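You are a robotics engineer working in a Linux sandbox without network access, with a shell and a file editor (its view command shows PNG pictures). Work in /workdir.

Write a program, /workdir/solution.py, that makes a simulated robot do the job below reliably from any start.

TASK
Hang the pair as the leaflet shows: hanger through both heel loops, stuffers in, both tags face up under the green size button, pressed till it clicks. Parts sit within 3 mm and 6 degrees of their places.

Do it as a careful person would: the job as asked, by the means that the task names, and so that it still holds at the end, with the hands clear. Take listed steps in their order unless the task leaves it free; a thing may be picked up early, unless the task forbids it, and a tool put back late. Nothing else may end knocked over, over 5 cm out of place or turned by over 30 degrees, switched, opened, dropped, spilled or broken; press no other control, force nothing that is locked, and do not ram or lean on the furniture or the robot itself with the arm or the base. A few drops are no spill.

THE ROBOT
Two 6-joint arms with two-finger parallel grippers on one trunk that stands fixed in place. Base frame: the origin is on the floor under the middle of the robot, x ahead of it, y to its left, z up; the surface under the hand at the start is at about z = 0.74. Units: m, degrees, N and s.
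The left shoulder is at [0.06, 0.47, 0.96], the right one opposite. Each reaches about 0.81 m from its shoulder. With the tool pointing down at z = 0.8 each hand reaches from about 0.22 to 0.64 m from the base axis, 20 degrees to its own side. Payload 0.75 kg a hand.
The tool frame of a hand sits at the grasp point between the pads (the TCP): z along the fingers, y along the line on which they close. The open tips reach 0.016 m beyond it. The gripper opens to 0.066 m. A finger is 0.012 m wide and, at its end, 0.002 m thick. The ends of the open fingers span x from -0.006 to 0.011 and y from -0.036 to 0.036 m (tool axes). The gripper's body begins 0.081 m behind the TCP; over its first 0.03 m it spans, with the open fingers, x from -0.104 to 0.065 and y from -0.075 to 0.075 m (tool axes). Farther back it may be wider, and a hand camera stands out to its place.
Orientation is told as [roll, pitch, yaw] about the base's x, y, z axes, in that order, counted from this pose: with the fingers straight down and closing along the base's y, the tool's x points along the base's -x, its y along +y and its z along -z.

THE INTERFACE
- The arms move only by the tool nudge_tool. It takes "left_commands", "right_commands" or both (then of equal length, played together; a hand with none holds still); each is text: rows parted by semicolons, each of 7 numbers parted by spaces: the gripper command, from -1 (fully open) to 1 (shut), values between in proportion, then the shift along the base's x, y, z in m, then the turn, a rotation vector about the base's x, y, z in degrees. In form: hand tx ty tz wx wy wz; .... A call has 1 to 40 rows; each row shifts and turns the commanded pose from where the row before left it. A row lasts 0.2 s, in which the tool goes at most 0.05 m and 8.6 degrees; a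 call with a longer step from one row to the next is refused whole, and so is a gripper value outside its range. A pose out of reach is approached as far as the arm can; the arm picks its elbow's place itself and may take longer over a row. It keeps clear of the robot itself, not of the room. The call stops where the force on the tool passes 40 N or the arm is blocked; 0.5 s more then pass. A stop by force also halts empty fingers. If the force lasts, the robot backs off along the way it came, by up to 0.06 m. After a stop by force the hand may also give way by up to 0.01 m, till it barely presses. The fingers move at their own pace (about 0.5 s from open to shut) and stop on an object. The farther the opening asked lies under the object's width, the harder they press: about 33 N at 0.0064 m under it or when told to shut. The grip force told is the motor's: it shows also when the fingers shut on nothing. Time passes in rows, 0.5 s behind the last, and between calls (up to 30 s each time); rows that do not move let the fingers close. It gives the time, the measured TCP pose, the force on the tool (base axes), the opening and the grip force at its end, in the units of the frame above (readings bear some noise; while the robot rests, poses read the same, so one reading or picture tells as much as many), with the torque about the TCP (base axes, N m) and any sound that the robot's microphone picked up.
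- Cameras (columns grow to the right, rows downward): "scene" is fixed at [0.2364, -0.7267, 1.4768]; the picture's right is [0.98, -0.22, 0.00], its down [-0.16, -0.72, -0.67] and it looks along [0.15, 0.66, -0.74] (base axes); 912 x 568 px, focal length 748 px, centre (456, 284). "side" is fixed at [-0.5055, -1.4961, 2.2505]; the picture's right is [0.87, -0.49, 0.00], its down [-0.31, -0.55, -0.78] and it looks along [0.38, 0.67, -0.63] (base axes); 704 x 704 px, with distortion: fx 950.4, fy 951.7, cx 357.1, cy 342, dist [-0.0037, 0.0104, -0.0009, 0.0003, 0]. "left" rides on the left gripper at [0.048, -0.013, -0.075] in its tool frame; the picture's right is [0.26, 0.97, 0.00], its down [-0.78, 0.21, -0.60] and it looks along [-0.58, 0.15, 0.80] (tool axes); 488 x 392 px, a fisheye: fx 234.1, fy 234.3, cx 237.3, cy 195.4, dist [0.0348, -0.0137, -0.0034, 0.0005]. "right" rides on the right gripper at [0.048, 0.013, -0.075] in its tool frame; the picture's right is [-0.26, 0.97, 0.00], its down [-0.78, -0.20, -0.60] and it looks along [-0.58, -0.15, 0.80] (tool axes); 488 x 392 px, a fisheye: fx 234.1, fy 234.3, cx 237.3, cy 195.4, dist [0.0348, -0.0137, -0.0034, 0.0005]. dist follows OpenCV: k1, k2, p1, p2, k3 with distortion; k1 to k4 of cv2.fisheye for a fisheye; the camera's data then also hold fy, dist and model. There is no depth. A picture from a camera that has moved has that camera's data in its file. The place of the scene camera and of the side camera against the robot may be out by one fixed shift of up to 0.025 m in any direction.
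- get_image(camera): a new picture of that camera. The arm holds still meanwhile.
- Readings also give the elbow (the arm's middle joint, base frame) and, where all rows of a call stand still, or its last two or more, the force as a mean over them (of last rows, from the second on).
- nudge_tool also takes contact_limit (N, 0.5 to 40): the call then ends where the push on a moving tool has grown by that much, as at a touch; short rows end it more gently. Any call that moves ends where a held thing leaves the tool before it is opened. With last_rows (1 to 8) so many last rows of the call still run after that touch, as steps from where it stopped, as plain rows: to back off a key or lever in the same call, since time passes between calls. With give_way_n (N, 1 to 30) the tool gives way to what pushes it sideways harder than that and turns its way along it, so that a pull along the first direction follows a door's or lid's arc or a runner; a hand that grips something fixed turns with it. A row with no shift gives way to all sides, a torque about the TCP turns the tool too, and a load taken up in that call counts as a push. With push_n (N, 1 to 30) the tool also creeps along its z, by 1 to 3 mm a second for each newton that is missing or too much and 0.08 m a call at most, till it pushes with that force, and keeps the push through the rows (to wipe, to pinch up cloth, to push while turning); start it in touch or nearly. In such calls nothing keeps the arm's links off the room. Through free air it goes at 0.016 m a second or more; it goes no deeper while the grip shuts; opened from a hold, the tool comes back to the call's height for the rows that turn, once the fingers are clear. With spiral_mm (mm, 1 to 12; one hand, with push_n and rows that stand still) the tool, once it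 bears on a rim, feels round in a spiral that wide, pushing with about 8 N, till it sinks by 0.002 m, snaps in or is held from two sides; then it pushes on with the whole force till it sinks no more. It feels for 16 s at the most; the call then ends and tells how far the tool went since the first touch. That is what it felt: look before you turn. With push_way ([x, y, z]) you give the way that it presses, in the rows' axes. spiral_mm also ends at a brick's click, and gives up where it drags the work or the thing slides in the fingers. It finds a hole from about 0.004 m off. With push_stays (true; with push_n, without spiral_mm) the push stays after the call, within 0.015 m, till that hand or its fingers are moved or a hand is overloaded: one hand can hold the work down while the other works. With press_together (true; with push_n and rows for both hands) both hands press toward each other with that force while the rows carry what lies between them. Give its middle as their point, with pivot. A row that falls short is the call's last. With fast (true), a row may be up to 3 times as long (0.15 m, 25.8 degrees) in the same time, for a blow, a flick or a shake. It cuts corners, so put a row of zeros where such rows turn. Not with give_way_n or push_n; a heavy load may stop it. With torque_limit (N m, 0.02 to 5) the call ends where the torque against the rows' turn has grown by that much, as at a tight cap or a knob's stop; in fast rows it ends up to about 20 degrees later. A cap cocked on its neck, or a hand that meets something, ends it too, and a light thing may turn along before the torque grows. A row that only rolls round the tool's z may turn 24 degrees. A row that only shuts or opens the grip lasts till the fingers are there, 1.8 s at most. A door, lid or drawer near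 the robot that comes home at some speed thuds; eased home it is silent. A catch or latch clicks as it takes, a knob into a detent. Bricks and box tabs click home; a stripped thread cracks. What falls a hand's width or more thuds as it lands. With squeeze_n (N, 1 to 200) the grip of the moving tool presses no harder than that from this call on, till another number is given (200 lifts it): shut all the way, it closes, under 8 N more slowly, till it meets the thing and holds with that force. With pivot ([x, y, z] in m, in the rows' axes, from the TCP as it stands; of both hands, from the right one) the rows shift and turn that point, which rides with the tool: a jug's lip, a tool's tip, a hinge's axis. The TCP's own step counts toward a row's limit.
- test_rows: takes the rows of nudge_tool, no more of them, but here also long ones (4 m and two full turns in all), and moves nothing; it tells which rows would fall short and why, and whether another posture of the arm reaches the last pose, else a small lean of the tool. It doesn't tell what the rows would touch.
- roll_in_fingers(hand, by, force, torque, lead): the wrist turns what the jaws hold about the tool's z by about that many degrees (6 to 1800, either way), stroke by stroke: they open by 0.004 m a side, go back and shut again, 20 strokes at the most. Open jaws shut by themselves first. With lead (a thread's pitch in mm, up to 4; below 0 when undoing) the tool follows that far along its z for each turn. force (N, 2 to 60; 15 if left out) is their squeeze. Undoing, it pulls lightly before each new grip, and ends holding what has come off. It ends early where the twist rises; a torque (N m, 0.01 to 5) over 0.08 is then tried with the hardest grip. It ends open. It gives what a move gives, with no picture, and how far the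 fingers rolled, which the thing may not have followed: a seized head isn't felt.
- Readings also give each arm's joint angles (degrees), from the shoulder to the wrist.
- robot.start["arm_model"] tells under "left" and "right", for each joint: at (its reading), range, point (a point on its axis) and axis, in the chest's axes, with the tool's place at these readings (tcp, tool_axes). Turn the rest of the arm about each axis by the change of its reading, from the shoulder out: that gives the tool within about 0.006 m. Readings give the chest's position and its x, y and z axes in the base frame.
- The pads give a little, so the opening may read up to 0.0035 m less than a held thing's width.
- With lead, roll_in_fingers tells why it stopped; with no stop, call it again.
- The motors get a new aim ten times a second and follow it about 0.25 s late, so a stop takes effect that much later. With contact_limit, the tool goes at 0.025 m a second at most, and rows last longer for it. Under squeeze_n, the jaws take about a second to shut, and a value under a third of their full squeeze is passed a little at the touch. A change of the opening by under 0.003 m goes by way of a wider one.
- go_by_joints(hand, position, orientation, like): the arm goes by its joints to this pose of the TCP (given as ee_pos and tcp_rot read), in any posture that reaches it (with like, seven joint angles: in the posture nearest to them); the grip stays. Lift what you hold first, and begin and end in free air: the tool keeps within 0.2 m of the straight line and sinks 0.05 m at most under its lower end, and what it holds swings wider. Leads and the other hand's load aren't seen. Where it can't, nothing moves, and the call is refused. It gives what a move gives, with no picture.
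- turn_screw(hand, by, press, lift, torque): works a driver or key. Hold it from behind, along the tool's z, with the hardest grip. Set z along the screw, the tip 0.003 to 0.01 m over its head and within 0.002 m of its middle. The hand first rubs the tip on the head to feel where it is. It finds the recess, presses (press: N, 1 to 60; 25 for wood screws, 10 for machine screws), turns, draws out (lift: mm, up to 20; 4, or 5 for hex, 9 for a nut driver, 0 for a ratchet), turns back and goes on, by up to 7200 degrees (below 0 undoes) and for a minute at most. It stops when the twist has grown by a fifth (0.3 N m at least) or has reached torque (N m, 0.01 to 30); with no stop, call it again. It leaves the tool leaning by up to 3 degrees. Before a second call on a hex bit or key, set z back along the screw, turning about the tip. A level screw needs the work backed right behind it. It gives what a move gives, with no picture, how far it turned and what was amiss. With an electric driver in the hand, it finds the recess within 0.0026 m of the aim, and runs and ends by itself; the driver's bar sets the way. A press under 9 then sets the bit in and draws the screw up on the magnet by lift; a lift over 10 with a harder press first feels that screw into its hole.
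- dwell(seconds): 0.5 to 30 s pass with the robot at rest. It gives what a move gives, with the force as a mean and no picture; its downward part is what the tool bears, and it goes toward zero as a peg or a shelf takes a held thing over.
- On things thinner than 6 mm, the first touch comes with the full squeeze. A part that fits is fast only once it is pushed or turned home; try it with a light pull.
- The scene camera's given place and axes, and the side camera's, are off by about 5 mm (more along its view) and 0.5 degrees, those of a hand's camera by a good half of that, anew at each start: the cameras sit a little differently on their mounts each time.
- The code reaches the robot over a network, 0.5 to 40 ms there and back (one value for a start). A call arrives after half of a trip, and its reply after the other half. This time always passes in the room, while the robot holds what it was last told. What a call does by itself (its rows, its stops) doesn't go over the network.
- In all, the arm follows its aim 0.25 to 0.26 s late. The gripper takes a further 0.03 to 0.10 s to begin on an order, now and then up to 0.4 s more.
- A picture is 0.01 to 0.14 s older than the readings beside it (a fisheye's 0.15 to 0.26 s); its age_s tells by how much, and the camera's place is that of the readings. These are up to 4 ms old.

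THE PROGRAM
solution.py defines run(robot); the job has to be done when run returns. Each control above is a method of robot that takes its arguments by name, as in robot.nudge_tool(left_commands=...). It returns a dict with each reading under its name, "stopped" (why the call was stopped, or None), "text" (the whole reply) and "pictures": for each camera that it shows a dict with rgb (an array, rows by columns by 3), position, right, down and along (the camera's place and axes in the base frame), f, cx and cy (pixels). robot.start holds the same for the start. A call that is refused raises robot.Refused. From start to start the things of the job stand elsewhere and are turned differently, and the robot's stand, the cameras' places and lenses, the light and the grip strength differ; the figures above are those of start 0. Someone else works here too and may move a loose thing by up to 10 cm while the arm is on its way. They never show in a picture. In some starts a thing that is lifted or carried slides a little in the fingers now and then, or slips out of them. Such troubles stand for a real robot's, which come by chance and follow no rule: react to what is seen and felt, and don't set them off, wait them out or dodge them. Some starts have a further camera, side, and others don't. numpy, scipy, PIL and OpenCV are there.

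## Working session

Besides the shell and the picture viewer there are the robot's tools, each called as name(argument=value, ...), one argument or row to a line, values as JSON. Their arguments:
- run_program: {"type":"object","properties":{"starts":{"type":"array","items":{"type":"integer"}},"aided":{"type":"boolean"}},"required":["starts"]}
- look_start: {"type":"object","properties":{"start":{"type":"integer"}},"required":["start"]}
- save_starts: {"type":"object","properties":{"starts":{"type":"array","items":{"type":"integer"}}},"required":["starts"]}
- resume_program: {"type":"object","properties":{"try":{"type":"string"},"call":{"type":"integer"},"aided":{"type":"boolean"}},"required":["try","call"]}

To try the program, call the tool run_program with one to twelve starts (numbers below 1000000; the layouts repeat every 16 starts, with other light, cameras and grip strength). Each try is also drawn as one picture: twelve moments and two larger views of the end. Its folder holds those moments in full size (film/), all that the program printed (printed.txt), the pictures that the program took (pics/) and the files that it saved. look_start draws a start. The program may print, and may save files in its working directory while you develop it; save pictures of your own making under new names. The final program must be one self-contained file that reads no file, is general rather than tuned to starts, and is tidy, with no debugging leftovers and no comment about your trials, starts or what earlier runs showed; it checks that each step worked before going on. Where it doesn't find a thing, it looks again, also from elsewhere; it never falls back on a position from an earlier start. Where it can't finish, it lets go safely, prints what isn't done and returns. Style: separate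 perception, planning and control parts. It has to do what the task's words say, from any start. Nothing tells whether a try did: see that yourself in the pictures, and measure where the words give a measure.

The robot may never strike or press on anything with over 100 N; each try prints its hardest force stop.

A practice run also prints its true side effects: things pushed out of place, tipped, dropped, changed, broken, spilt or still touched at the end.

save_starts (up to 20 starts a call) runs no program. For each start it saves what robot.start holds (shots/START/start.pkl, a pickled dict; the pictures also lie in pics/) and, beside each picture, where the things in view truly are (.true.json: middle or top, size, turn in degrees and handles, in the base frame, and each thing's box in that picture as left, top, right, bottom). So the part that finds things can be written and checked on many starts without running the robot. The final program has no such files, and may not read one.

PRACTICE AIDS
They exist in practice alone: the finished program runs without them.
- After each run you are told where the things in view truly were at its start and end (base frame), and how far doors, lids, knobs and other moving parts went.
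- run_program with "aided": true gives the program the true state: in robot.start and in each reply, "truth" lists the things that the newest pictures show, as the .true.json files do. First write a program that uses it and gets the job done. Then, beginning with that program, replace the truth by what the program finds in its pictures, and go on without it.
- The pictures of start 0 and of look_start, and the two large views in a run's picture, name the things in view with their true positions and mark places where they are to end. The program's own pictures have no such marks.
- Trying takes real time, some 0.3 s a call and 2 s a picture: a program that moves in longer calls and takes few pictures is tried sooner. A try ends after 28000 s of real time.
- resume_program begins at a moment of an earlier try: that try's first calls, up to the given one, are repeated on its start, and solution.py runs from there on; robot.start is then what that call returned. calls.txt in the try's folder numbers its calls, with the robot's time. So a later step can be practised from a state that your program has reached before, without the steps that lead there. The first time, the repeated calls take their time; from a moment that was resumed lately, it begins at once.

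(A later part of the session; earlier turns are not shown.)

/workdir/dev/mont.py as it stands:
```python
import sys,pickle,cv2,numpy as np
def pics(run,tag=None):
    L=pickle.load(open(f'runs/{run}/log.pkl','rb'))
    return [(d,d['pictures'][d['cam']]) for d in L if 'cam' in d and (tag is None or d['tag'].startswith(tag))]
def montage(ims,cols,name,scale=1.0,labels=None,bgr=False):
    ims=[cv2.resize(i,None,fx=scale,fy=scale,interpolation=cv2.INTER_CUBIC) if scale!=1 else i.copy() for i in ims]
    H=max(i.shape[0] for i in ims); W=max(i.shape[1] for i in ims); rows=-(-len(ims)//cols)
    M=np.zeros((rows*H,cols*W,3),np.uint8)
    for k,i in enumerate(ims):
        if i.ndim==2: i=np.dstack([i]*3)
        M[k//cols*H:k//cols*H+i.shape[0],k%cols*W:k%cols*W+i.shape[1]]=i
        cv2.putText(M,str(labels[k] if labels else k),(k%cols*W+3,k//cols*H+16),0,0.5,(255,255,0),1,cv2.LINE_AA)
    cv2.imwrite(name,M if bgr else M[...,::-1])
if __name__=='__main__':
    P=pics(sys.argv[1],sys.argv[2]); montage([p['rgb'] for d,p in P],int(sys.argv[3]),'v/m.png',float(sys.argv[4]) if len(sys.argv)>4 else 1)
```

```bash
cd /workdir; cat src/45_detect.py src/50_eyes.py
```

```text
# ======================================================================================
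# Perception: finding things by their colours
# ======================================================================================

class Grid:
    """Square cells over the part of the table that the arms reach."""

    LOW, HIGH = np.array([0.1, -0.8]), np.array([0.9, 0.8])

    def __init__(self, cell):
        self.cell = cell
        self.shape = tuple(np.round((self.HIGH - self.LOW) / cell).astype(int))

    def centres(self, z):
        return level(self.LOW + (np.argwhere(np.ones(self.shape)) + 0.5) * self.cell, z)

    def index(self, points):
        cells = np.clip(((points[..., :2] - self.LOW) / self.cell).astype(int), 0, np.array(self.shape) - 1)
        return cells[..., 0], cells[..., 1]


SEARCH_GRID = Grid(4 * MM)


def label_materials(view, camera):
    """The likeliest material of each pixel, with the colours taken relative to the table's;
    'unknown' where a body of the view covers it."""
    picture = view.picture
    rows, columns = np.mgrid[1:picture.height:3, 1:picture.width:3]
    pixels = np.c_[columns.ravel(), rows.ravel()]
    rays = picture.rays(pixels)
    depth, material = cast(rays, view.bodies, view.ground)
    covered = (material != MATERIAL["table"]) | ~picture.shows(pixels, 0)
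    hits = apply(camera, rays * depth[:, None])
    ahead = ~covered & (np.abs(hits[:, 0] - 0.5) < 0.3) & (np.abs(hits[:, 1]) < 0.6)
    table = PALETTE_FEATURES[MATERIAL["table"]]
    sample = np.vstack([picture.features[rows, columns].reshape(-1, 3)[ahead], table])
    greenest = sample[sample[:, 1] <= np.percentile(sample[:, 1], 35)]
    shade = np.float32([0.55, 1, 1])
    features = (picture.features - np.median(greenest, axis=0) + table).reshape(-1, 3) * shade
    palette = PALETTE_FEATURES[:MATERIAL["unknown"]] * shade
    closeness = features @ palette.T - 0.5 * np.sum(palette ** 2, axis=1)
    labels = np.uint8(np.argmax(closeness, axis=1).reshape(picture.height, picture.width))
    covered = cv2.resize(np.float32(covered.reshape(rows.shape)), labels.shape[::-1])
    labels[covered > 0] = MATERIAL["unknown"]
    return labels


def seen_from_above(picture, camera, labels, z):
    """The labels of a picture laid on the level plane at that height."""
    points = apply(inverse(camera), SEARCH_GRID.centres(z))
    pixels = picture.project(points)
    shown = picture.shows(pixels) & (points[:, 2] > 0.03)
    laid = np.full(len(points), MATERIAL["unknown"], np.uint8)
    laid[shown] = labels[tuple(np.int32(pixels[shown, ::-1] + 0.5).T)]
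    return laid.reshape(SEARCH_GRID.shape)


def colour_spots(picture, camera, labels, kind, most):
    """Places on the table where a patch of the kind's colours and size stands out."""
    size = np.ptp(kind.mesh.vertices, axis=0)
    z = TABLE_Z + 0.6 * size[2]
    laid = seen_from_above(picture, camera, labels, z)
    mask = np.float32(np.isin(laid, [MATERIAL[colour] for colour in kind.colours]))
    blur = 0.4 * math.sqrt(size[0] * size[1]) / SEARCH_GRID.cell
    response = cv2.GaussianBlur(mask, (0, 0), blur) - cv2.GaussianBlur(mask, (0, 0), 2.5 * blur)
    peaks = (response == cv2.dilate(response, np.ones((int(3 * blur) | 1,) * 2))) & (response > 0.08)
    spots = SEARCH_GRID.centres(TABLE_Z)[peaks.ravel()]
    spots = spots[np.argsort(-response[peaks])]
    return spots[(spots[:, 0] > DECK_EDGE - 0.02) & (spots[:, 0] < 0.8)][:most]


def fit_at_spot(view, camera, kind, mesh, spot):
    """The best fit of a mesh standing on the table near a spot, turned any way; None if hidden."""
    turns = math.ceil(kind.period * mesh.radius / max(0.025, 0.2 * mesh.radius))
    sigma = sigmas((5 + 0.15 * mesh.radius / MM,) * 2 + (1,), (0.5, 0.5, 0.5 * kind.period / turns / DEG))
    about_middle = lever(-mesh.centre)
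    spread = about_middle @ np.diag(sigma ** 2) @ about_middle.T + 1e-12 * np.eye(6)
    fits = []
    for yaw in np.arange(turns) * kind.period / turns:
        guess = inverse(camera) @ flat(*spot, yaw) @ flat(*-mesh.centre[:2])
        fits.append(EdgeFit(view, mesh, guess, spread, kind.roughness).search())
    fits.sort(key=lambda fit: -fit.score)
    return max((fit.refine() for fit in fits[:4]), key=lambda fit: fit.merit)


class TableMap:
    """Which cells of the table have been seen bare, and which always behind something strange."""

    TALLEST = 0.3

    def __init__(self):
        self.bare = np.zeros(SEARCH_GRID.shape, bool)
        self.strange = np.zeros(SEARCH_GRID.shape, bool)

    def add(self, picture, camera, labels):
        laid = seen_from_above(picture, camera, labels, TABLE_Z)
        bare = np.isin(laid, [MATERIAL[name] for name in ("table", "green", "lit green")])
        self.bare |= cv2.erode(np.uint8(bare), np.ones((3, 3))) > 0
        self.strange |= ~bare & (laid != MATERIAL["unknown"])

    def support(self):
        """The cells that belong to the table's top."""
        _, patches, stats, _ = cv2.connectedComponentsWithStats(np.uint8(self.bare))
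        cells = np.argwhere(patches == 1 + np.argmax(stats[1:, cv2.CC_STAT_AREA]))
        return cv2.fillConvexPoly(np.zeros(self.bare.shape, np.uint8), cv2.convexHull(cells[:, ::-1]), 1) > 0

    def heights(self):
        """A cautious height for whatever else stands on the table or behind it."""
        beyond_edge = np.maximum.accumulate(self.support(), axis=0)
        blocked = cv2.morphologyEx(np.uint8(self.strange & ~self.bare & beyond_edge), cv2.MORPH_OPEN, np.ones((5, 5)))
        _, patches, stats, _ = cv2.connectedComponentsWithStats(blocked)
        tall = np.minimum(self.TALLEST, 2 * SEARCH_GRID.cell * np.sqrt(stats[:, cv2.CC_STAT_AREA]))
        return TABLE_Z + np.where(patches > 0, tall[patches], 0)


# ======================================================================================
# Perception: keeping the estimate up to date
# ======================================================================================

TABLE = flat(0, 0, TABLE_Z)
GOOD_MATCH, SURE_MATCH = 0.27, 0.45


class Scene:
    """All that is known of the robot and the things."""

    def __init__(self, start):
        self.belief = Belief()
        self.tools = {hand: Tool(self.belief, hand, start) for hand in HANDS}
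        self.cameras = {hand: tool.camera for hand, tool in self.tools.items()}
        for name, data in start["pictures"].items():
            if name not in HANDS:
                self.cameras[name] = Frame(self.belief, Picture(data).told_pose, sigmas(14, 0.6))
        kinds = [JIG, REST, LEFT_SHOE, RIGHT_SHOE, HANGER, KRAFT_TAG, BARCODE_TAG, STUFFER, STUFFER, BUTTON]
        self.things = [Thing(self.belief, kind) for kind in kinds + OTHER_BUTTONS]
        for kind, pose in ON_REST.items():
            self.one(kind).reset(pose, sigmas((1.5, 1.5, 0.3), (0.3, 0.3, 2)), self.one(REST))
        self.table = TableMap()
        self.pictures = {}

    def one(self, kind):
        return self.all(kind)[0]

    def all(self, kind):
        return [thing for thing in self.things if thing.kind is kind]

    def robot_bodies(self, camera):
        """The robot's own parts that may hide something from a camera, in the room's frame."""
        bodies = [(DECK, np.eye(4))]
        for hand, tool in self.tools.items():
            bodies += [(mesh, tool.pose @ pose) for mesh, pose in tool.fingers(FINGER_MASKS)]
            if hand != camera:
                elbow, wrist, axes, _ = tool.linkage.chain(tool.joints.readings + tool.joints.offsets)
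                limbs = [tube(np.array(ends) / MM, 50, "unknown", axes[1])
                         for ends in ((tool.linkage.shoulder - 0.12 * UP, tool.linkage.shoulder),
                                      (tool.linkage.shoulder, elbow), (elbow, wrist))]
                bodies += [(HAND, tool.pose), (Mesh(limbs), np.eye(4))]
        return bodies

    def view(self, camera, picture, without=()):
        into = inverse(self.cameras[camera].pose)
        bodies = [(thing.kind.mesh, thing.pose) for thing in self.things if thing.found and thing not in without]
        return View(picture, into @ TABLE, [(mesh, into @ pose) for mesh, pose in bodies + self.robot_bodies(camera)])

    def fit(self, camera, view, item, mesh, roughness):
        """Fits a frame's mesh to a picture; a good fit goes into the estimate."""
        eye = self.cameras[camera]
        rows, guess = item.rows_from(eye), inverse(eye.pose) @ item.pose
        reach = np.linalg.norm(apply(guess, mesh.centre))
        about_middle = lever(-mesh.centre)
        noise = np.diag(np.r_[[0.5 * roughness + 0.001 * reach] * 3, [0.4 * roughness / mesh.radius + 0.1 * DEG] * 3] ** 2)
        noise = about_middle @ noise @ about_middle.T
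        fit = EdgeFit(view, mesh, guess, self.belief.spread(rows) + noise, roughness).search().refine()
        fit.good = fit.merit > GOOD_MATCH and fit.surprise < 30
        if fit.good:
            self.belief.observe(rows, fit.information, fit.pull, noise)
        return fit

    def sight(self, camera, picture, thing):
        return self.fit(camera, self.view(camera, picture, [thing]), thing, thing.kind.mesh, thing.kind.roughness)

    def sight_fingers(self, hand, picture):
        """Finds where the camera sits on its hand from the outline of the open fingers."""
        tool = self.tools[hand]
        mesh = Mesh([mesh.placed(pose) for mesh, pose in tool.fingers(FINGERS)])
        backdrop = frame((0, 0, 0.3), rot_x(math.pi) @ rot_y(0.3))
        fit = self.fit(hand, View(picture, backdrop, []), tool, mesh, 0.15 * MM)
        tool.finger_fits += fit.good
        return fit

    def riders(self, thing):
        """The things that lie on this one, directly or on each other."""
        direct = [other for other in self.things if other.parent is thing]
        return direct + [rider for other in direct for rider in self.riders(other)]

    def lose(self, thing):
        for lost in [thing] + self.riders(thing):
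            lost.found = False

    def discover(self, thing, cameras):
        """Looks for a thing anywhere on the table in the last pictures of these cameras."""
        self.lose(thing)
        mesh = Mesh([part.kind.mesh.placed(inverse(thing.pose) @ part.pose)
                     for part in [thing] + self.riders(thing)])
        best = None
        for name in cameras:
            picture, camera = self.pictures[name], self.cameras[name].pose
            view = self.view(name, picture)
            for spot in colour_spots(picture, camera, label_materials(view, camera), thing.kind, 3):
                fit = fit_at_spot(view, camera, thing.kind, mesh, spot)
                pose = camera @ fit.pose
                if fit.merit > (best[0] if best else GOOD_MATCH) and self.has_room(mesh, pose):
                    best = fit.merit, name, pose
                if best and best[0] > SURE_MATCH:
                    break
            if best and best[0] > SURE_MATCH:
                break
        if not best:
            return False
        _, name, pose = best
        thing.reset(inverse(self.cameras[name].pose) @ pose, sigmas(3, 3), self.cameras[name])
        thing.attach(None)
        self.set_on_table(thing)
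        for found in [thing] + self.riders(thing):
            found.found = True
        for name in [name] + [other for other in cameras if other != name]:
            for found in [thing] + self.riders(thing):
                self.sight(name, self.pictures[name], found)
        return True

    def has_room(self, mesh, pose):
        """Whether no other thing stands in the middle of this place."""
        middle = apply(pose, mesh.centre)
        for other in self.things:
            corners = other.kind.mesh.vertices[:, :2]
            inside = apply(inverse(other.pose), middle)[:2]
            if other.found and not other.held and np.all((inside > corners.min(0)) & (inside < corners.max(0))):
                return False
        return True

    def set_on_table(self, thing):
        """Takes in that the thing stands level on the table."""
        pose = thing.pose
        twist = inverse(pose) @ flat(*pose[:2, 3], TABLE_Z, yaw_of(pose))
        information = np.diag([0, 0, 1, 1, 1, 0] / sigmas(0.2, 0.15) ** 2)
        thing.loosen(sigmas(1, 0.5))
        self.belief.observe(thing.rows(), information, information @ np.r_[twist[:3, 3], rotvec(twist[:3, :3])],
                            np.zeros((6, 6)))

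    def map_table(self, camera):
        picture, pose = self.pictures[camera], self.cameras[camera].pose
        self.table.add(picture, pose, label_materials(self.view(camera, picture), pose))
```

```bash
cd /workdir; cat src/60_plan.py; cat dev/t7.py dev/lib.py dev/tl.py dev/t5.py
```

```text
# ======================================================================================
# Planning: room for the hand
# ======================================================================================

FINE_GRID = Grid(2 * MM)
FINGER_POINTS = FINGERS[1].surface(3.5 * MM)
HAND_POINTS = HAND.surface(13 * MM)


def finger_points(gap):
    """Points all over both fingers, in the tool frame."""
    one = FINGER_POINTS + (0, gap / 2, 0)
    return np.vstack([one, one * (1, -1, 1)])


def apply_each(poses, points):
    return points @ poses[..., :3, :3].swapaxes(-1, -2) + poses[..., None, :3, 3]


class Obstacles:
    """A height map of everything but the table's top, grown by a few margins."""

    MARGINS = np.array([0, 2, 4, 8, 14]) * MM

    def __init__(self, scene, bodies):
        others = scene.table.heights()
        others[SEARCH_GRID.centres(0)[:, 0].reshape(others.shape) < DECK_EDGE] = DECK_TOP
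        heights = cv2.resize(np.float32(np.where(others > TABLE_Z, others, 0)), FINE_GRID.shape[::-1],
                             interpolation=cv2.INTER_NEAREST)
        for kind, pose in bodies:
            points = apply(pose, kind.skin)
            np.maximum.at(heights, FINE_GRID.index(points), np.float32(points[:, 2]))
        self.layers = []
        for margin in self.MARGINS:
            disc = cv2.getStructuringElement(cv2.MORPH_ELLIPSE, (2 * round(margin / FINE_GRID.cell) + 1,) * 2)
            self.layers.append(cv2.dilate(heights, disc) + margin)

    def room(self, points):
        """The widest margin that each set of points keeps from the obstacles; negative if none."""
        cells = FINE_GRID.index(points)
        room = np.full(points.shape[:-2], -MM)
        for margin, layer in zip(self.MARGINS, self.layers):
            room = np.where(np.all(points[..., 2] > layer[cells], axis=-1), margin, room)
        return room

    def hand_cost(self, poses, gap):
        """What the tightness of a hand at these poses costs; infinite where it would touch."""
        body, fingers = apply_each(poses, HAND_POINTS), apply_each(poses, finger_points(gap))
        tips = finger_points(gap)[:, 2] > 0
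        rooms = [np.minimum(self.room(body), body[..., 2].min(axis=-1) - TABLE_Z),
                 self.room(fingers[..., ~tips, :]), self.room(fingers[..., tips, :])]
        costs = [(np.inf, np.inf, 6, 1.5, 0), (np.inf, 4, 1.5, 0.3, 0), (3, 1, 0.4, 0.1, 0)]
        total = np.where(fingers[..., 2].min(axis=-1) > TABLE_Z, 0.0, np.inf)
        for room, cost in zip(rooms, costs):
            total = total + np.r_[np.inf, cost][np.searchsorted(self.MARGINS, room + 1e-9)]
        return total


def obstacles_without(scene, things, extra=()):
    bodies = [(thing.kind, thing.pose) for thing in scene.things
              if thing.found and not thing.held and thing not in things]
    return Obstacles(scene, bodies + list(extra))


# ======================================================================================
# Planning: grasps
# ======================================================================================

@dataclass
class Grasp:
    """The tool's pose in a part's frame, the part's width there and how wide to open for it."""
    pose: np.ndarray
    width: float
    opening: float
    cost: float


def pinch(x, z, heading, pitch, roll, width, spare, cost=0.0):
    """A grasp with the middle of the fingertips at (x, 0, z) in the part's frame; in millimetres
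    and degrees.  A negative pitch leans the hand toward its camera."""
    turn = rot_z(heading * DEG) @ rot_x(roll * DEG) @ rot_y(pitch * DEG) @ TOOL_DOWN
    pose = frame(np.array([x, 0, z]) * MM - turn @ FINGERTIP, turn)
    return Grasp(pose, width * MM, min(FULL_GAP, (width + 2 * spare) * MM),
                 cost + (pitch / 25) ** 2 + (roll / 6) ** 2)


def shows_point(grasp, point):
    """Whether a point of the part (millimetres) lies within the hand camera's picture."""
    seen = apply(inverse(grasp.pose), np.array(point) * MM) - (0.048, 0, -0.075)
    return -100 * DEG < math.atan2(seen[0], seen[2]) < 2 * DEG


def grasps_of(kind):
    pitches, headings = range(-45, 41, 5), range(0, 360, 15)

    def sine(degrees):
        return abs(math.sin(degrees * DEG))

    if kind is HANGER:
        return [pinch(-28.1, 7 + 4 * sine(pitch), heading, pitch, 0, 6.8, 7, 0.5 * sine(heading) ** 2)
                for heading in headings for pitch in pitches]
    if kind is BUTTON:
        return [pinch(0, 6 + 3 * sine(pitch), heading, pitch, 0, 18.6, 7) for heading in headings for pitch in pitches]
    if kind is STUFFER:
        return [pinch(0, 52, heading, pitch, roll, 39.6 if heading % 180 else 30.8, 5, 0.5 * bool(heading % 180))
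                for heading in (0, 90, 180, 270) for pitch in pitches for roll in (-8, 0, 8)]
    if kind in SHOES:
        grasps = [pinch(x, 48, heading, pitch, roll, 58, 8, (64 - x) / 20) for x in (48, 56, 64)
                  for heading in (0, 180) for pitch in range(-55, 36, 5) for roll in (-10, -5, 0, 5, 10)]
        for grasp in grasps:
            grasp.cost += 0 if shows_point(grasp, (0, 0, 72)) else 2.5
        return [grasp for grasp in grasps if apply(grasp.pose, [0, 0, -0.015])[0] < 0.071]
    return [pinch(-36, -3 - 20 * sine(roll), heading, pitch, roll, 40, 4, abs(roll) / 4)
            for heading in (0, 180) for pitch in pitches for roll in (-8, -4, 0, 4, 8)]


GRASPS = {kind: grasps_of(kind) for kind in (HANGER, KRAFT_TAG, BARCODE_TAG, STUFFER, BUTTON) + SHOES}


def reach_cost(tool, poses):
    """What nearness to the joints' limits costs at these tool poses; infinite beyond them."""
    room = joint_room(tool.readings_for(poses))
    return np.where(room > 0, 3 * np.maximum(1 - room / (14 * DEG), 0) ** 2, np.inf)


def standing_cost(tool, kind, poses, obstacles):
    """For each grasp of a kind, the cost of holding the part at the worst of these poses."""
    grasps = GRASPS[kind]
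    hands = np.array(poses)[:, None] @ np.array([grasp.pose for grasp in grasps])
    lifted = hands.copy()
    lifted[..., 2, 3] += 0.03
    cost = np.maximum(reach_cost(tool, hands), reach_cost(tool, lifted)).max(axis=0)
    openings = np.array([grasp.opening for grasp in grasps])
    for opening in np.unique(openings):
        chosen = np.isfinite(cost) & (openings == opening)
        if chosen.any():
            cost[chosen] += obstacles.hand_cost(hands[:, chosen], opening).max(axis=0)
    return cost


# ======================================================================================
# Planning: where the parts go, and how they get there
# ======================================================================================

@dataclass
class Goal:
    """A part's place on a base (None for the room).  It comes straight down to the place moved
    by `entry` (in the base's axes), and from there straight in."""
    base: Thing
    local: np.ndarray
    entry: np.ndarray = field(default_factory=lambda: np.zeros(3))

    @property
    def pose(self):
        return self.local if self.base is None else self.base.pose @ self.local

    def off(self, shift):
        """The pose moved by a shift in the base's axes."""
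        return shifted(self.pose, shift if self.base is None else self.base.pose[:3, :3] @ shift)

    def track(self):
        return [self.off(share * self.entry) for share in ((1, 0.5, 0) if self.entry.any() else (0,))]

    def variants(self, kind):
        """The same place with the part turned in each way that makes no difference."""
        count = min(24, round(2 * math.pi / kind.period))
        return [Goal(self.base, self.local @ flat(0, 0, 0, 2 * math.pi * k / count), self.entry)
                for k in range(count)]


@dataclass
class Carry:
    """One pick and place."""
    tool: Tool
    grasp: Grasp
    goal: Goal
    cost: float


def direct_carry(scene, kind, start, goal, obstacles, goal_obstacles=None):
    """The cheapest way for one hand to take a part from a pose to a goal, or None."""
    best = None
    own = np.array([grasp.cost for grasp in GRASPS[kind]])
    for tool in scene.tools.values():
        picking = own + standing_cost(tool, kind, [start], obstacles)
        if not np.isfinite(picking).any():
            continue
        for variant in goal.variants(kind):
            costs = picking + standing_cost(tool, kind, variant.track(), goal_obstacles or obstacles)
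            index = np.argmin(costs)
            cost = costs[index] + 0.1 * abs(wrap(yaw_of(variant.pose) - yaw_of(start)))
            if cost < (best.cost if best else np.inf):
                best = Carry(tool, GRASPS[kind][index], variant, cost)
    return best


def free_places(scene, kind, obstacles):
    """Poses on the table where a part can stand well clear of everything."""
    taken = (obstacles.layers[0][::2, ::2] > 0) | ~scene.table.support()
    room = cv2.distanceTransform(np.uint8(~taken), cv2.DIST_L2, 5) * SEARCH_GRID.cell
    yaws = np.arange(0, kind.period - 1e-9, 20 * DEG)
    poses = np.array([flat(x, y, TABLE_Z, yaw) for x in np.arange(0.26, 0.66, 0.035)
                      for y in np.arange(-0.6, 0.6, 0.035) for yaw in yaws])
    outline = cv2.convexHull(np.float32(kind.hull[:, :2]))[:, 0]
    points = np.vstack([level(outline, 0), kind.hull[::25]])
    return poses[room[SEARCH_GRID.index(apply_each(poses, points))].min(axis=1) > 0.03]


def relay_carry(scene, kind, start, goal, obstacles, goal_obstacles, places):
    """The first leg of the cheapest way to the goal by one of these places, or None."""
    if not len(places):
        return None
    grasps = GRASPS[kind]
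    own, poses = np.array([grasp.cost for grasp in grasps]), np.array([grasp.pose for grasp in grasps])

    def estimate(tool, costs):
        """For each place, the cost of the best grasp that also reaches it."""
        usable = np.flatnonzero(np.isfinite(costs))
        usable = usable[np.argsort(costs[usable])][::1 + len(usable) // 60]
        return (reach_cost(tool, places[:, None] @ poses[usable]) + costs[usable]).min(axis=1, initial=np.inf)

    tools = scene.tools.values()
    first = np.min([estimate(tool, own + standing_cost(tool, kind, [start], obstacles)) for tool in tools], 0)
    second = np.min([estimate(tool, own + standing_cost(tool, kind, variant.track(), goal_obstacles))
                     for tool in tools for variant in goal.variants(kind)[:2]], 0)
    detour = sum(np.linalg.norm(places[:, :2, 3] - end[:2, 3], axis=1) for end in (start, goal.pose))
    bounds = first + second + detour
    best = None
    for index in np.argsort(bounds)[:25]:
        if bounds[index] >= (best.cost - 0.3 if best else np.inf):
            break
        leg = direct_carry(scene, kind, start, Goal(None, places[index]), obstacles)
        onward = leg and direct_carry(scene, kind, leg.goal.pose, goal, goal_obstacles)
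        if onward and leg.cost + onward.cost + detour[index] < (best.cost if best else np.inf):
            best = Carry(leg.tool, leg.grasp, leg.goal, leg.cost + onward.cost + detour[index])
    return best


from tl import *
def desc(c,kind):
    if c is None: return 'NONE'
    T=c.grasp.pose; lean=math.degrees(math.acos(-T[2,2])); 
    return '%s%s %.0f%s r%.0f c%.1f'%(c.tool.hand[0],'x%.0f'%(apply(T,FINGERTIP)[0]/MM) if kind in SHOES else '',lean,'c' if T[2,0]<-1e-3 else 'b',math.degrees(math.asin(T[2,1])),c.cost)
for n in map(int,sys.argv[1:]):
    sc=loadscene(n); J=sc.one(JIG); t0=time.process_time(); T=truth(n)
    import t5
    sh=[t for t in sc.things if t.kind in SHOES]
    for s in sh:
        t=min([t for t in T if t['name']==NAME[s.name]],key=lambda t:np.linalg.norm(tpose(t)[:3,3]-s.pose[:3,3])); k=t5.side_of(t,T)
        if k is not None: s.kind=LEFT_SHOE if k.name=='left shoe' else RIGHT_SHOE; o=sh[sh[0] is s]; o.kind=RIGHT_SHOE if s.kind is LEFT_SHOE else LEFT_SHOE
    steps=[(sc.one(HANGER),Goal(J,place(0,0,70))),(sc.one(LEFT_SHOE),Goal(J,place(18,43,0),np.array([0,.028,0]))),(sc.one(RIGHT_SHOE),Goal(J,place(18,-43,0),np.array([0,-.028,0]))),
      (sc.all(STUFFER)[0],Goal(J,place(65.5,43,18))),(sc.all(STUFFER)[1],Goal(J,place(65.5,-43,18))),(sc.one(KRAFT_TAG),Goal(J,place(-28.1,0,74,-90))),(sc.one(BARCODE_TAG),Goal(J,place(-28.1,0,75,90))),(sc.one(BUTTON),Goal(J,place(-28.1,0,76)))]
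    out='%d'%n
    for th,g in steps:
        done=[t for t,_ in steps[:[x for x,_ in steps].index(th)]]; ob=obstacles_without(sc,[th])
        gob=obstacles_without(sc,[t for t,_ in steps if t not in done])
        c=direct_carry(sc,th.kind,th.pose,g,ob,gob); out+=' |%s %s'%(th.name[:3],desc(c,th.kind))
        if c is None or c.cost>5:
            if th.kind in (KRAFT_TAG,BARCODE_TAG):
                pl=np.array([sc.one(REST).pose@place(0,y,22,a)@place(20,0,0) for y in ((-35.3,) if th.kind is KRAFT_TAG else (-35.3,-100.3)) for a in range(0,360,15)])
            else: pl=free_places(sc,th.kind,ob)
            r=relay_carry(sc,th.kind,th.pose,g,ob,gob,pl); out+=' R:'+desc(r,th.kind)
        th.reset(g.local,sigmas(1,1),J)
    print(out,'%.1fs'%(time.process_time()-t0),flush=True)
import sys,glob,os
ROOT='/workdir'
def load(upto='99'):
    g={'__name__':'sol'}
    import types; m=types.ModuleType('sol'); sys.modules['sol']=m
    for f in sorted(glob.glob(ROOT+'/src/*.py')):
        if os.path.basename(f)[:2]<=upto: exec(compile(open(f).read(),f,'exec'),m.__dict__)
    return m
import sys,time,pickle,json,glob; sys.path.insert(0,'/workdir/dev')
import lib
S=lib.load('98'); globals().update({k:v for k,v in S.__dict__.items() if not k.startswith('__')})
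from mont import pics,montage
np.set_printoptions(suppress=True,linewidth=200,precision=2)
def shot(n): return pickle.load(open(f'/workdir/shots/{n}/start.pkl','rb'))
def truth(n):
    T={}
    for f in glob.glob(f'/workdir/shots/{n}/pics/*.true.json'):
        for t in json.load(open(f))['things']: T[t['name'],tuple(t['centre'])]=t
    return list(T.values())
CEN={'light blue trainer':82.3,'studded hanger':-25.7,'kraft tag':-19.9,'barcode tag':-19.9}
NAME={'left shoe':'light blue trainer','right shoe':'light blue trainer','hanger':'studded hanger','kraft tag':'kraft tag','barcode tag':'barcode tag','stuffer':'pulp stuffer','rest':'tag rest','green button':'green size button','yellow button':'yellow size button','red button':'red size button'}
def tpose(t): return flat(*t['centre'][:2],t['foot_top_z'][0],(t['yaw']+90)*DEG)@flat(-CEN.get(t['name'],0)*MM,0)
def draw(scene,cam,pic,things=None,scale=1.5,crop=None):
    im=cv2.resize(pic.rgb,None,fx=scale,fy=scale,interpolation=cv2.INTER_CUBIC)
    for t in things or scene.things:
        if not t.found: continue
        v=scene.view(cam,pic,[t]); P=inverse(scene.cameras[cam].pose)@t.pose
        try: o=v.outline(t.kind.mesh,P)
        except Exception as e: print('draw',t.name,e); continue
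        if not len(o): continue
        o.scan(4); r,wt=o.matches(P,1.3)
        for p,w in zip((o.pixels+.5)*scale-.5,wt): cv2.circle(im,(int(p[0]*16),int(p[1]*16)),16,(255,255,0) if w>0.3 else (255,0,0),-1,cv2.LINE_AA,4)
    return im
def loadscene(n):
    sc=pickle.load(open(f'/tmp/scene{n}.pkl','rb')) if isinstance(n,int) else n
    K={k.name:k for k in [v for v in S.__dict__.values() if isinstance(v,Kind)]+OTHER_BUTTONS}
    for t in sc.things: t.kind=K[t.kind.name]
    return sc
from tl import *
ims=[]
def side_of(t,T):
    P=tpose(t)
    for s in T:
        if s['name']=='shoe strap' and np.linalg.norm(np.array(s['centre'][:2])-t['centre'][:2])<.02: return LEFT_SHOE if apply(inverse(P),s['pivot'])[1]<0 else RIGHT_SHOE
def build(n,verbose=False):
    d=shot(n); sc=Scene(d); cams=['scene','side','left','right']
    for cam in cams: sc.pictures[cam]=Picture(d['pictures'][cam])
    for h in HANDS: sc.sight_fingers(h,sc.pictures[h])
    for th in sc.things:
        if th.parent is None: sc.discover(th,cams)
    for cam in cams: sc.map_table(cam)
    return sc,cams
if __name__=='__main__':
  for n in map(int,sys.argv[1:]):
    t0=time.process_time(); sc,cams=build(n); T=truth(n); out='%d %.1fs'%(n,time.process_time()-t0)
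    for th in sc.things[1:]:
        if not th.found: out+=' %s LOST'%th.name; continue
        c=[t for t in T if t['name']==NAME[th.name]]
        if not c: out+=' ?'; continue
        t=min(c,key=lambda t:np.linalg.norm(tpose(t)[:3,3]-th.pose[:3,3])); e=twist_between(tpose(t),th.pose)
        out+=' %s %.0f/%.0f'%(th.name[:3],np.linalg.norm(e[:3])/MM,abs(wrap(yaw_of(th.pose)-yaw_of(tpose(t)),th.kind.period))/DEG)
        if th.kind in SHOES:
            ev=[]
            for cam in cams:
                v=sc.view(cam,sc.pictures[cam],[th]); g=inverse(sc.cameras[cam].pose)@th.pose; sp=np.diag(sigmas((1.5,1.5,.5),(.5,.5,1.5))**2)
                a,b=[EdgeFit(v,k.mesh,g,sp,k.roughness).search().refine() for k in SHOES]
                ev.append((a.score-b.score)*a.count)
            k=side_of(t,T); out+=' [%s]'%(' '.join('%.0f'%(x*(1 if k is LEFT_SHOE else -1)) for x in ev) if k else '?')
    print(out,'jig',sc.one(JIG).found,sc.one(JIG).pose[:2,3]/MM,'%.0f'%(yaw_of(sc.one(JIG).pose)/DEG),flush=True)
    H=sc.table.heights(); im=np.zeros(H.shape+(3,),np.uint8); im[sc.table.support()]=(0,70,0); im[sc.table.bare]=(40,140,40); im[H>TABLE_Z]=(255,0,0); im[...,1]+=np.uint8((H-TABLE_Z)*600)*(H>TABLE_Z)*0
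    for th in sc.things:
        if th.found: im[SEARCH_GRID.index(apply(th.pose,th.kind.skin))]=(255,255,255)
    ims.append(im[::-1,::-1].copy())
    pickle.dump(sc,open(f'/tmp/scene{n}.pkl','wb'))
  montage(ims,4,'v/m%d.png'%(int(sys.argv[1])>7),1.1)
```

```bash
cd /workdir; cat dev/exlib.py; ls /tmp/scene*.pkl; ls runs
```

```text
import numpy as np, pickle, os, time, math, cv2
from scipy.spatial.transform import Rotation as Rot
R0=np.diag([-1.,1.,-1.])
def rpy2R(rpy): return Rot.from_euler('xyz',rpy,degrees=True).as_matrix()@R0
def R2rpy(R): return Rot.from_matrix(R@R0).as_euler('xyz',degrees=True)
def Rz(a): c,s=math.cos(math.radians(a)),math.sin(math.radians(a)); return np.array([[c,-s,0],[s,c,0],[0,0,1.]])
def Ry(a): c,s=math.cos(math.radians(a)),math.sin(math.radians(a)); return np.array([[c,0,s],[0,1,0],[-s,0,c]])
def Rx(a): c,s=math.cos(math.radians(a)),math.sin(math.radians(a)); return np.array([[1,0,0],[0,c,-s],[0,s,c]])
def orth(M):
    u,_,v=np.linalg.svd(M); return u@v
CAM={'left':(np.array([0.048,-0.013,-0.075]),orth(np.array([[0.26,0.97,0],[-0.78,0.21,-0.60],[-0.58,0.15,0.80]]).T)),
     'right':(np.array([0.048,0.013,-0.075]),orth(np.array([[-0.26,0.97,0],[-0.78,-0.20,-0.60],[-0.58,-0.15,0.80]]).T))}
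SG={'left':-1,'right':1}
LT=0.1997
def shoulder(h): return np.array([0.06,-0.47*SG[h],0.96])
def fk(h,q):
    s=SG[h]; A=Rz(s*q[0])@Ry(q[1]); B=A@Ry(q[2]); R=B@Rz(s*q[3])@Ry(q[4])@Rz(s*q[5])
    return shoulder(h)+A@[0.06,0,0.3]+B[:,2]*0.3+R[:,2]*LT,R
def ik(h,p,R,maxr=0.597):
    s=SG[h]; W=p-LT*R[:,2]-shoulder(h); d=np.linalg.norm(W); L1=math.hypot(.06,.3); L2=.3
    if d>maxr or d<0.12: return None
    psi=math.degrees(math.atan2(W[1],W[0])); r=math.hypot(W[0],W[1])
    bend=math.degrees(math.acos((d*d-L1*L1-L2*L2)/(2*L1*L2)))
    up=math.degrees(math.atan2(r,W[2])-math.acos((d*d+L1*L1-L2*L2)/(2*L1*d)))
    off=math.degrees(math.atan2(.06,.3)); j2=up-off; j4=bend+off
    M=(Rz(psi)@Ry(j2+j4)).T@R
    b=math.degrees(math.acos(np.clip(M[2,2],-1,1))); a=math.degrees(math.atan2(M[1,2],M[0,2])); c=math.degrees(math.atan2(M[2,1],-M[2,0]))
    q=np.array([s*psi,j2,j4,s*a,b,s*c])
    if not(-100<j2<66 and j4<170 and abs(a)<110 and 12<b<122 and abs(c)<171): return None
    return q
def q6(j): return np.array([j[0],j[1],j[3],j[4],j[5],j[6]])
def project(c,P):
    P=np.atleast_2d(P); X=(P-np.array(c['position']))@np.array([c['right'],c['down'],c['along']]).T
    m=c.get('model')
    if m=='fisheye':
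        r=np.hypot(X[:,0],X[:,1])+1e-12; t=np.arctan2(r,X[:,2]); k=c['dist']; td=t*(1+k[0]*t**2+k[1]*t**4+k[2]*t**6+k[3]*t**8)
        x=X[:,0]/r*td; y=X[:,1]/r*td
    else:
        x=X[:,0]/X[:,2]; y=X[:,1]/X[:,2]
        if m=='radial':
            k=c['dist']; r2=x*x+y*y; g=1+k[0]*r2+k[1]*r2*r2+k[4]*r2**3
            x,y=x*g+2*k[2]*x*y+k[3]*(r2+2*x*x),y*g+k[2]*(r2+2*y*y)+2*k[3]*x*y
    return np.c_[c['f']*x+c['cx'],c.get('fy',c['f'])*y+c['cy']]
def rays(c,uv):
    uv=np.atleast_2d(uv).astype(float); x=(uv[:,0]-c['cx'])/c['f']; y=(uv[:,1]-c['cy'])/c.get('fy',c['f'])
    if c.get('model')=='fisheye':
        td=np.hypot(x,y)+1e-12; t=td.copy(); k=c['dist']
        for _ in range(8): t=td/(1+k[0]*t**2+k[1]*t**4+k[2]*t**6+k[3]*t**8)
        d=np.c_[x/td*np.sin(t),y/td*np.sin(t),np.cos(t)]
    else:
        d=np.c_[x,y,np.ones(len(x))]; d/=np.linalg.norm(d,axis=1)[:,None]
    return d@np.array([c['right'],c['down'],c['along']])
def onplane(c,uv,z):
    d=rays(c,uv); o=np.array(c['position']); return o+d*((z-o[2])/d[:,2])[:,None]
class Ex:
    def __init__(s,robot):
        s.r=robot; s.last=robot.start; s.log=[]
        s.cmd={h:[np.array(robot.start[h+'_ee_pos']),rpy2R(robot.start[h+'_tcp_rot'])] for h in('left','right')}
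        s.grip={'left':-1,'right':-1}
        s.rec('start',robot.start)
    def rec(s,tag,rep,**kw):
        d={k:v for k,v in rep.items()}
        d['tag']=tag; d['cmd']={h:[s.cmd[h][0].copy(),s.cmd[h][1].copy()] for h in s.cmd}; d.update(kw)
        s.log.append(d)
    def save(s): pickle.dump(s.log,open('log.pkl','wb'))
    def pose(s,h): return np.array(s.last[h+'_ee_pos']),rpy2R(s.last[h+'_tcp_rot'])
    def path(s,h,poses,still=0,tag='move',**kw):
        rows=[]; p0,Ra=s.cmd[h]
        for p,R in poses:
            rows.append('%.3f '%s.grip[h]+' '.join('%.6f'%v for v in np.r_[p-p0,Rot.from_matrix(R@Ra.T).as_rotvec(degrees=True)])); p0,Ra=p,R
        rows+=['%.3f 0 0 0 0 0 0'%s.grip[h]]*still
        for i in range(0,len(rows),40):
            s.last=s.r.nudge_tool(**{h+'_commands':'; '.join(rows[i:i+40])},**kw)
        s.cmd[h]=[p0,Ra]
        s.rec(tag,s.last,hand=h)
        q,Q=s.pose(h)
        print(tag,h,'t=%.1f'%s.last['clock'],'to',np.round(p0,4),'err mm',np.round((q-p0)*1e3,1),'deg',np.round(Rot.from_matrix(Q@Ra.T).as_rotvec(degrees=True),1),'F',s.last[h+'_contact_force'],'gap',s.last[h+'_finger_gap'],s.last['stopped'] or '')
        return s.last
    def move(s,h,p,R=None,grip=None,step=0.03,astep=8,**kw):
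        p0,Ra=s.cmd[h]
        if R is None: R=Ra
        if grip is not None: s.grip[h]=grip
        d=np.array(p)-p0; w=Rot.from_matrix(R@Ra.T).as_rotvec(degrees=True)
        n=int(max(1,math.ceil(np.linalg.norm(d)/step),math.ceil(np.linalg.norm(w)/astep)))
        return s.path(h,[(p0+d*k/n,Rot.from_rotvec(w*k/n,degrees=True).as_matrix()@Ra) for k in range(1,n+1)],**kw)
    def jposes(s,h,qa,qb):
        for n in range(1,200):
            P=[fk(h,qa+(qb-qa)*k/n) for k in range(n+1)]
            if all(np.linalg.norm(a[0]-b[0])<0.035 and Rot.from_matrix(a[1]@b[1].T).magnitude()<0.135 for a,b in zip(P,P[1:])): return P[1:]
    def jmove(s,h,p,R,lift=None,back=None,**kw):
        pts=[s.cmd[h]]
        if lift:
            for pp,RR in (s.cmd[h],(p,R)):
                u=pp.copy(); u[2]=max(u[2],lift)
                d=shoulder(h)-u; d[2]=0; d/=np.linalg.norm(d)
                for k in range(30):
                    if ik(h,u,RR) is not None: break
                    u=u+d*0.005
                if ik(h,u,RR) is not None: pts.append((u,RR))
        pts.append((p,R))
        Q=[ik(h,a,b,0.605) for a,b in pts]; poses=[]
        for a,b in zip(Q,Q[1:]): poses+=s.jposes(h,a,b)
        return s.path(h,poses,**kw)
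    def pic(s,cam,tag='pic'):
        r=s.r.get_image(camera=cam); 
        d=dict(s.last); d.update(r); s.rec(tag,d,cam=cam); return r
    def view(s,h,target,dist,dirv,off=(0,-0.2),zmin=0.77,ok=None):
        """pose with camera at target - dist*dirv"""
        c,Rc=CAM[h]; v=Rc@np.array([off[0],off[1],1.]); v/=np.linalg.norm(v)
        dirv=np.array(dirv,float); dirv/=np.linalg.norm(dirv)
        B=Rot.align_vectors([dirv],[v])[0].as_matrix(); best=None; qc=ik(h,*s.cmd[h],0.605)
        for a in range(0,360,10):
            R=Rot.from_rotvec(dirv*a,degrees=True).as_matrix()@B
            p=np.array(target)-dirv*dist-R@c
            q=ik(h,p,R)
            if q is None: continue
            w=.04 if s.grip[h]<0 else .008
            pts=p+np.array([[0,w,.016],[0,-w,.016],[-.104,.04,-.081],[-.104,-.04,-.081],[.065,.03,-.075],[.065,-.03,-.075],[0,.075,-.081],[0,-.075,-.081]])@R.T
            if pts[:,2].min()<zmin or (ok and not ok(pts)): continue
            cost=100*(1+R[2,2])+0.2*np.abs(q-qc).sum()
            if best is None or cost<best[0]: best=(cost,p,R)
        return best
    def look(s,h,target,dist,dirv,tag='look',lift=None,**kw):
        b=s.view(h,target,dist,dirv,**kw)
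        if b is None: print('no view',tag,h,target,dirv); return None
        s.jmove(h,b[1],b[2],lift=lift,still=1,tag=tag+'_m')
        return s.pic(h,tag)
/tmp/scene0.pkl
/tmp/scene1.pkl
/tmp/scene10.pkl
/tmp/scene11.pkl
/tmp/scene12.pkl
/tmp/scene13.pkl
/tmp/scene14.pkl
/tmp/scene15.pkl
/tmp/scene2.pkl
/tmp/scene3.pkl
/tmp/scene4.pkl
/tmp/scene5.pkl
/tmp/scene6.pkl
/tmp/scene7.pkl
/tmp/scene8.pkl
/tmp/scene9.pkl
002_start5
003_start0
004_start0
005_start0
006_start1
006_start4
006_start6
007_start0
```

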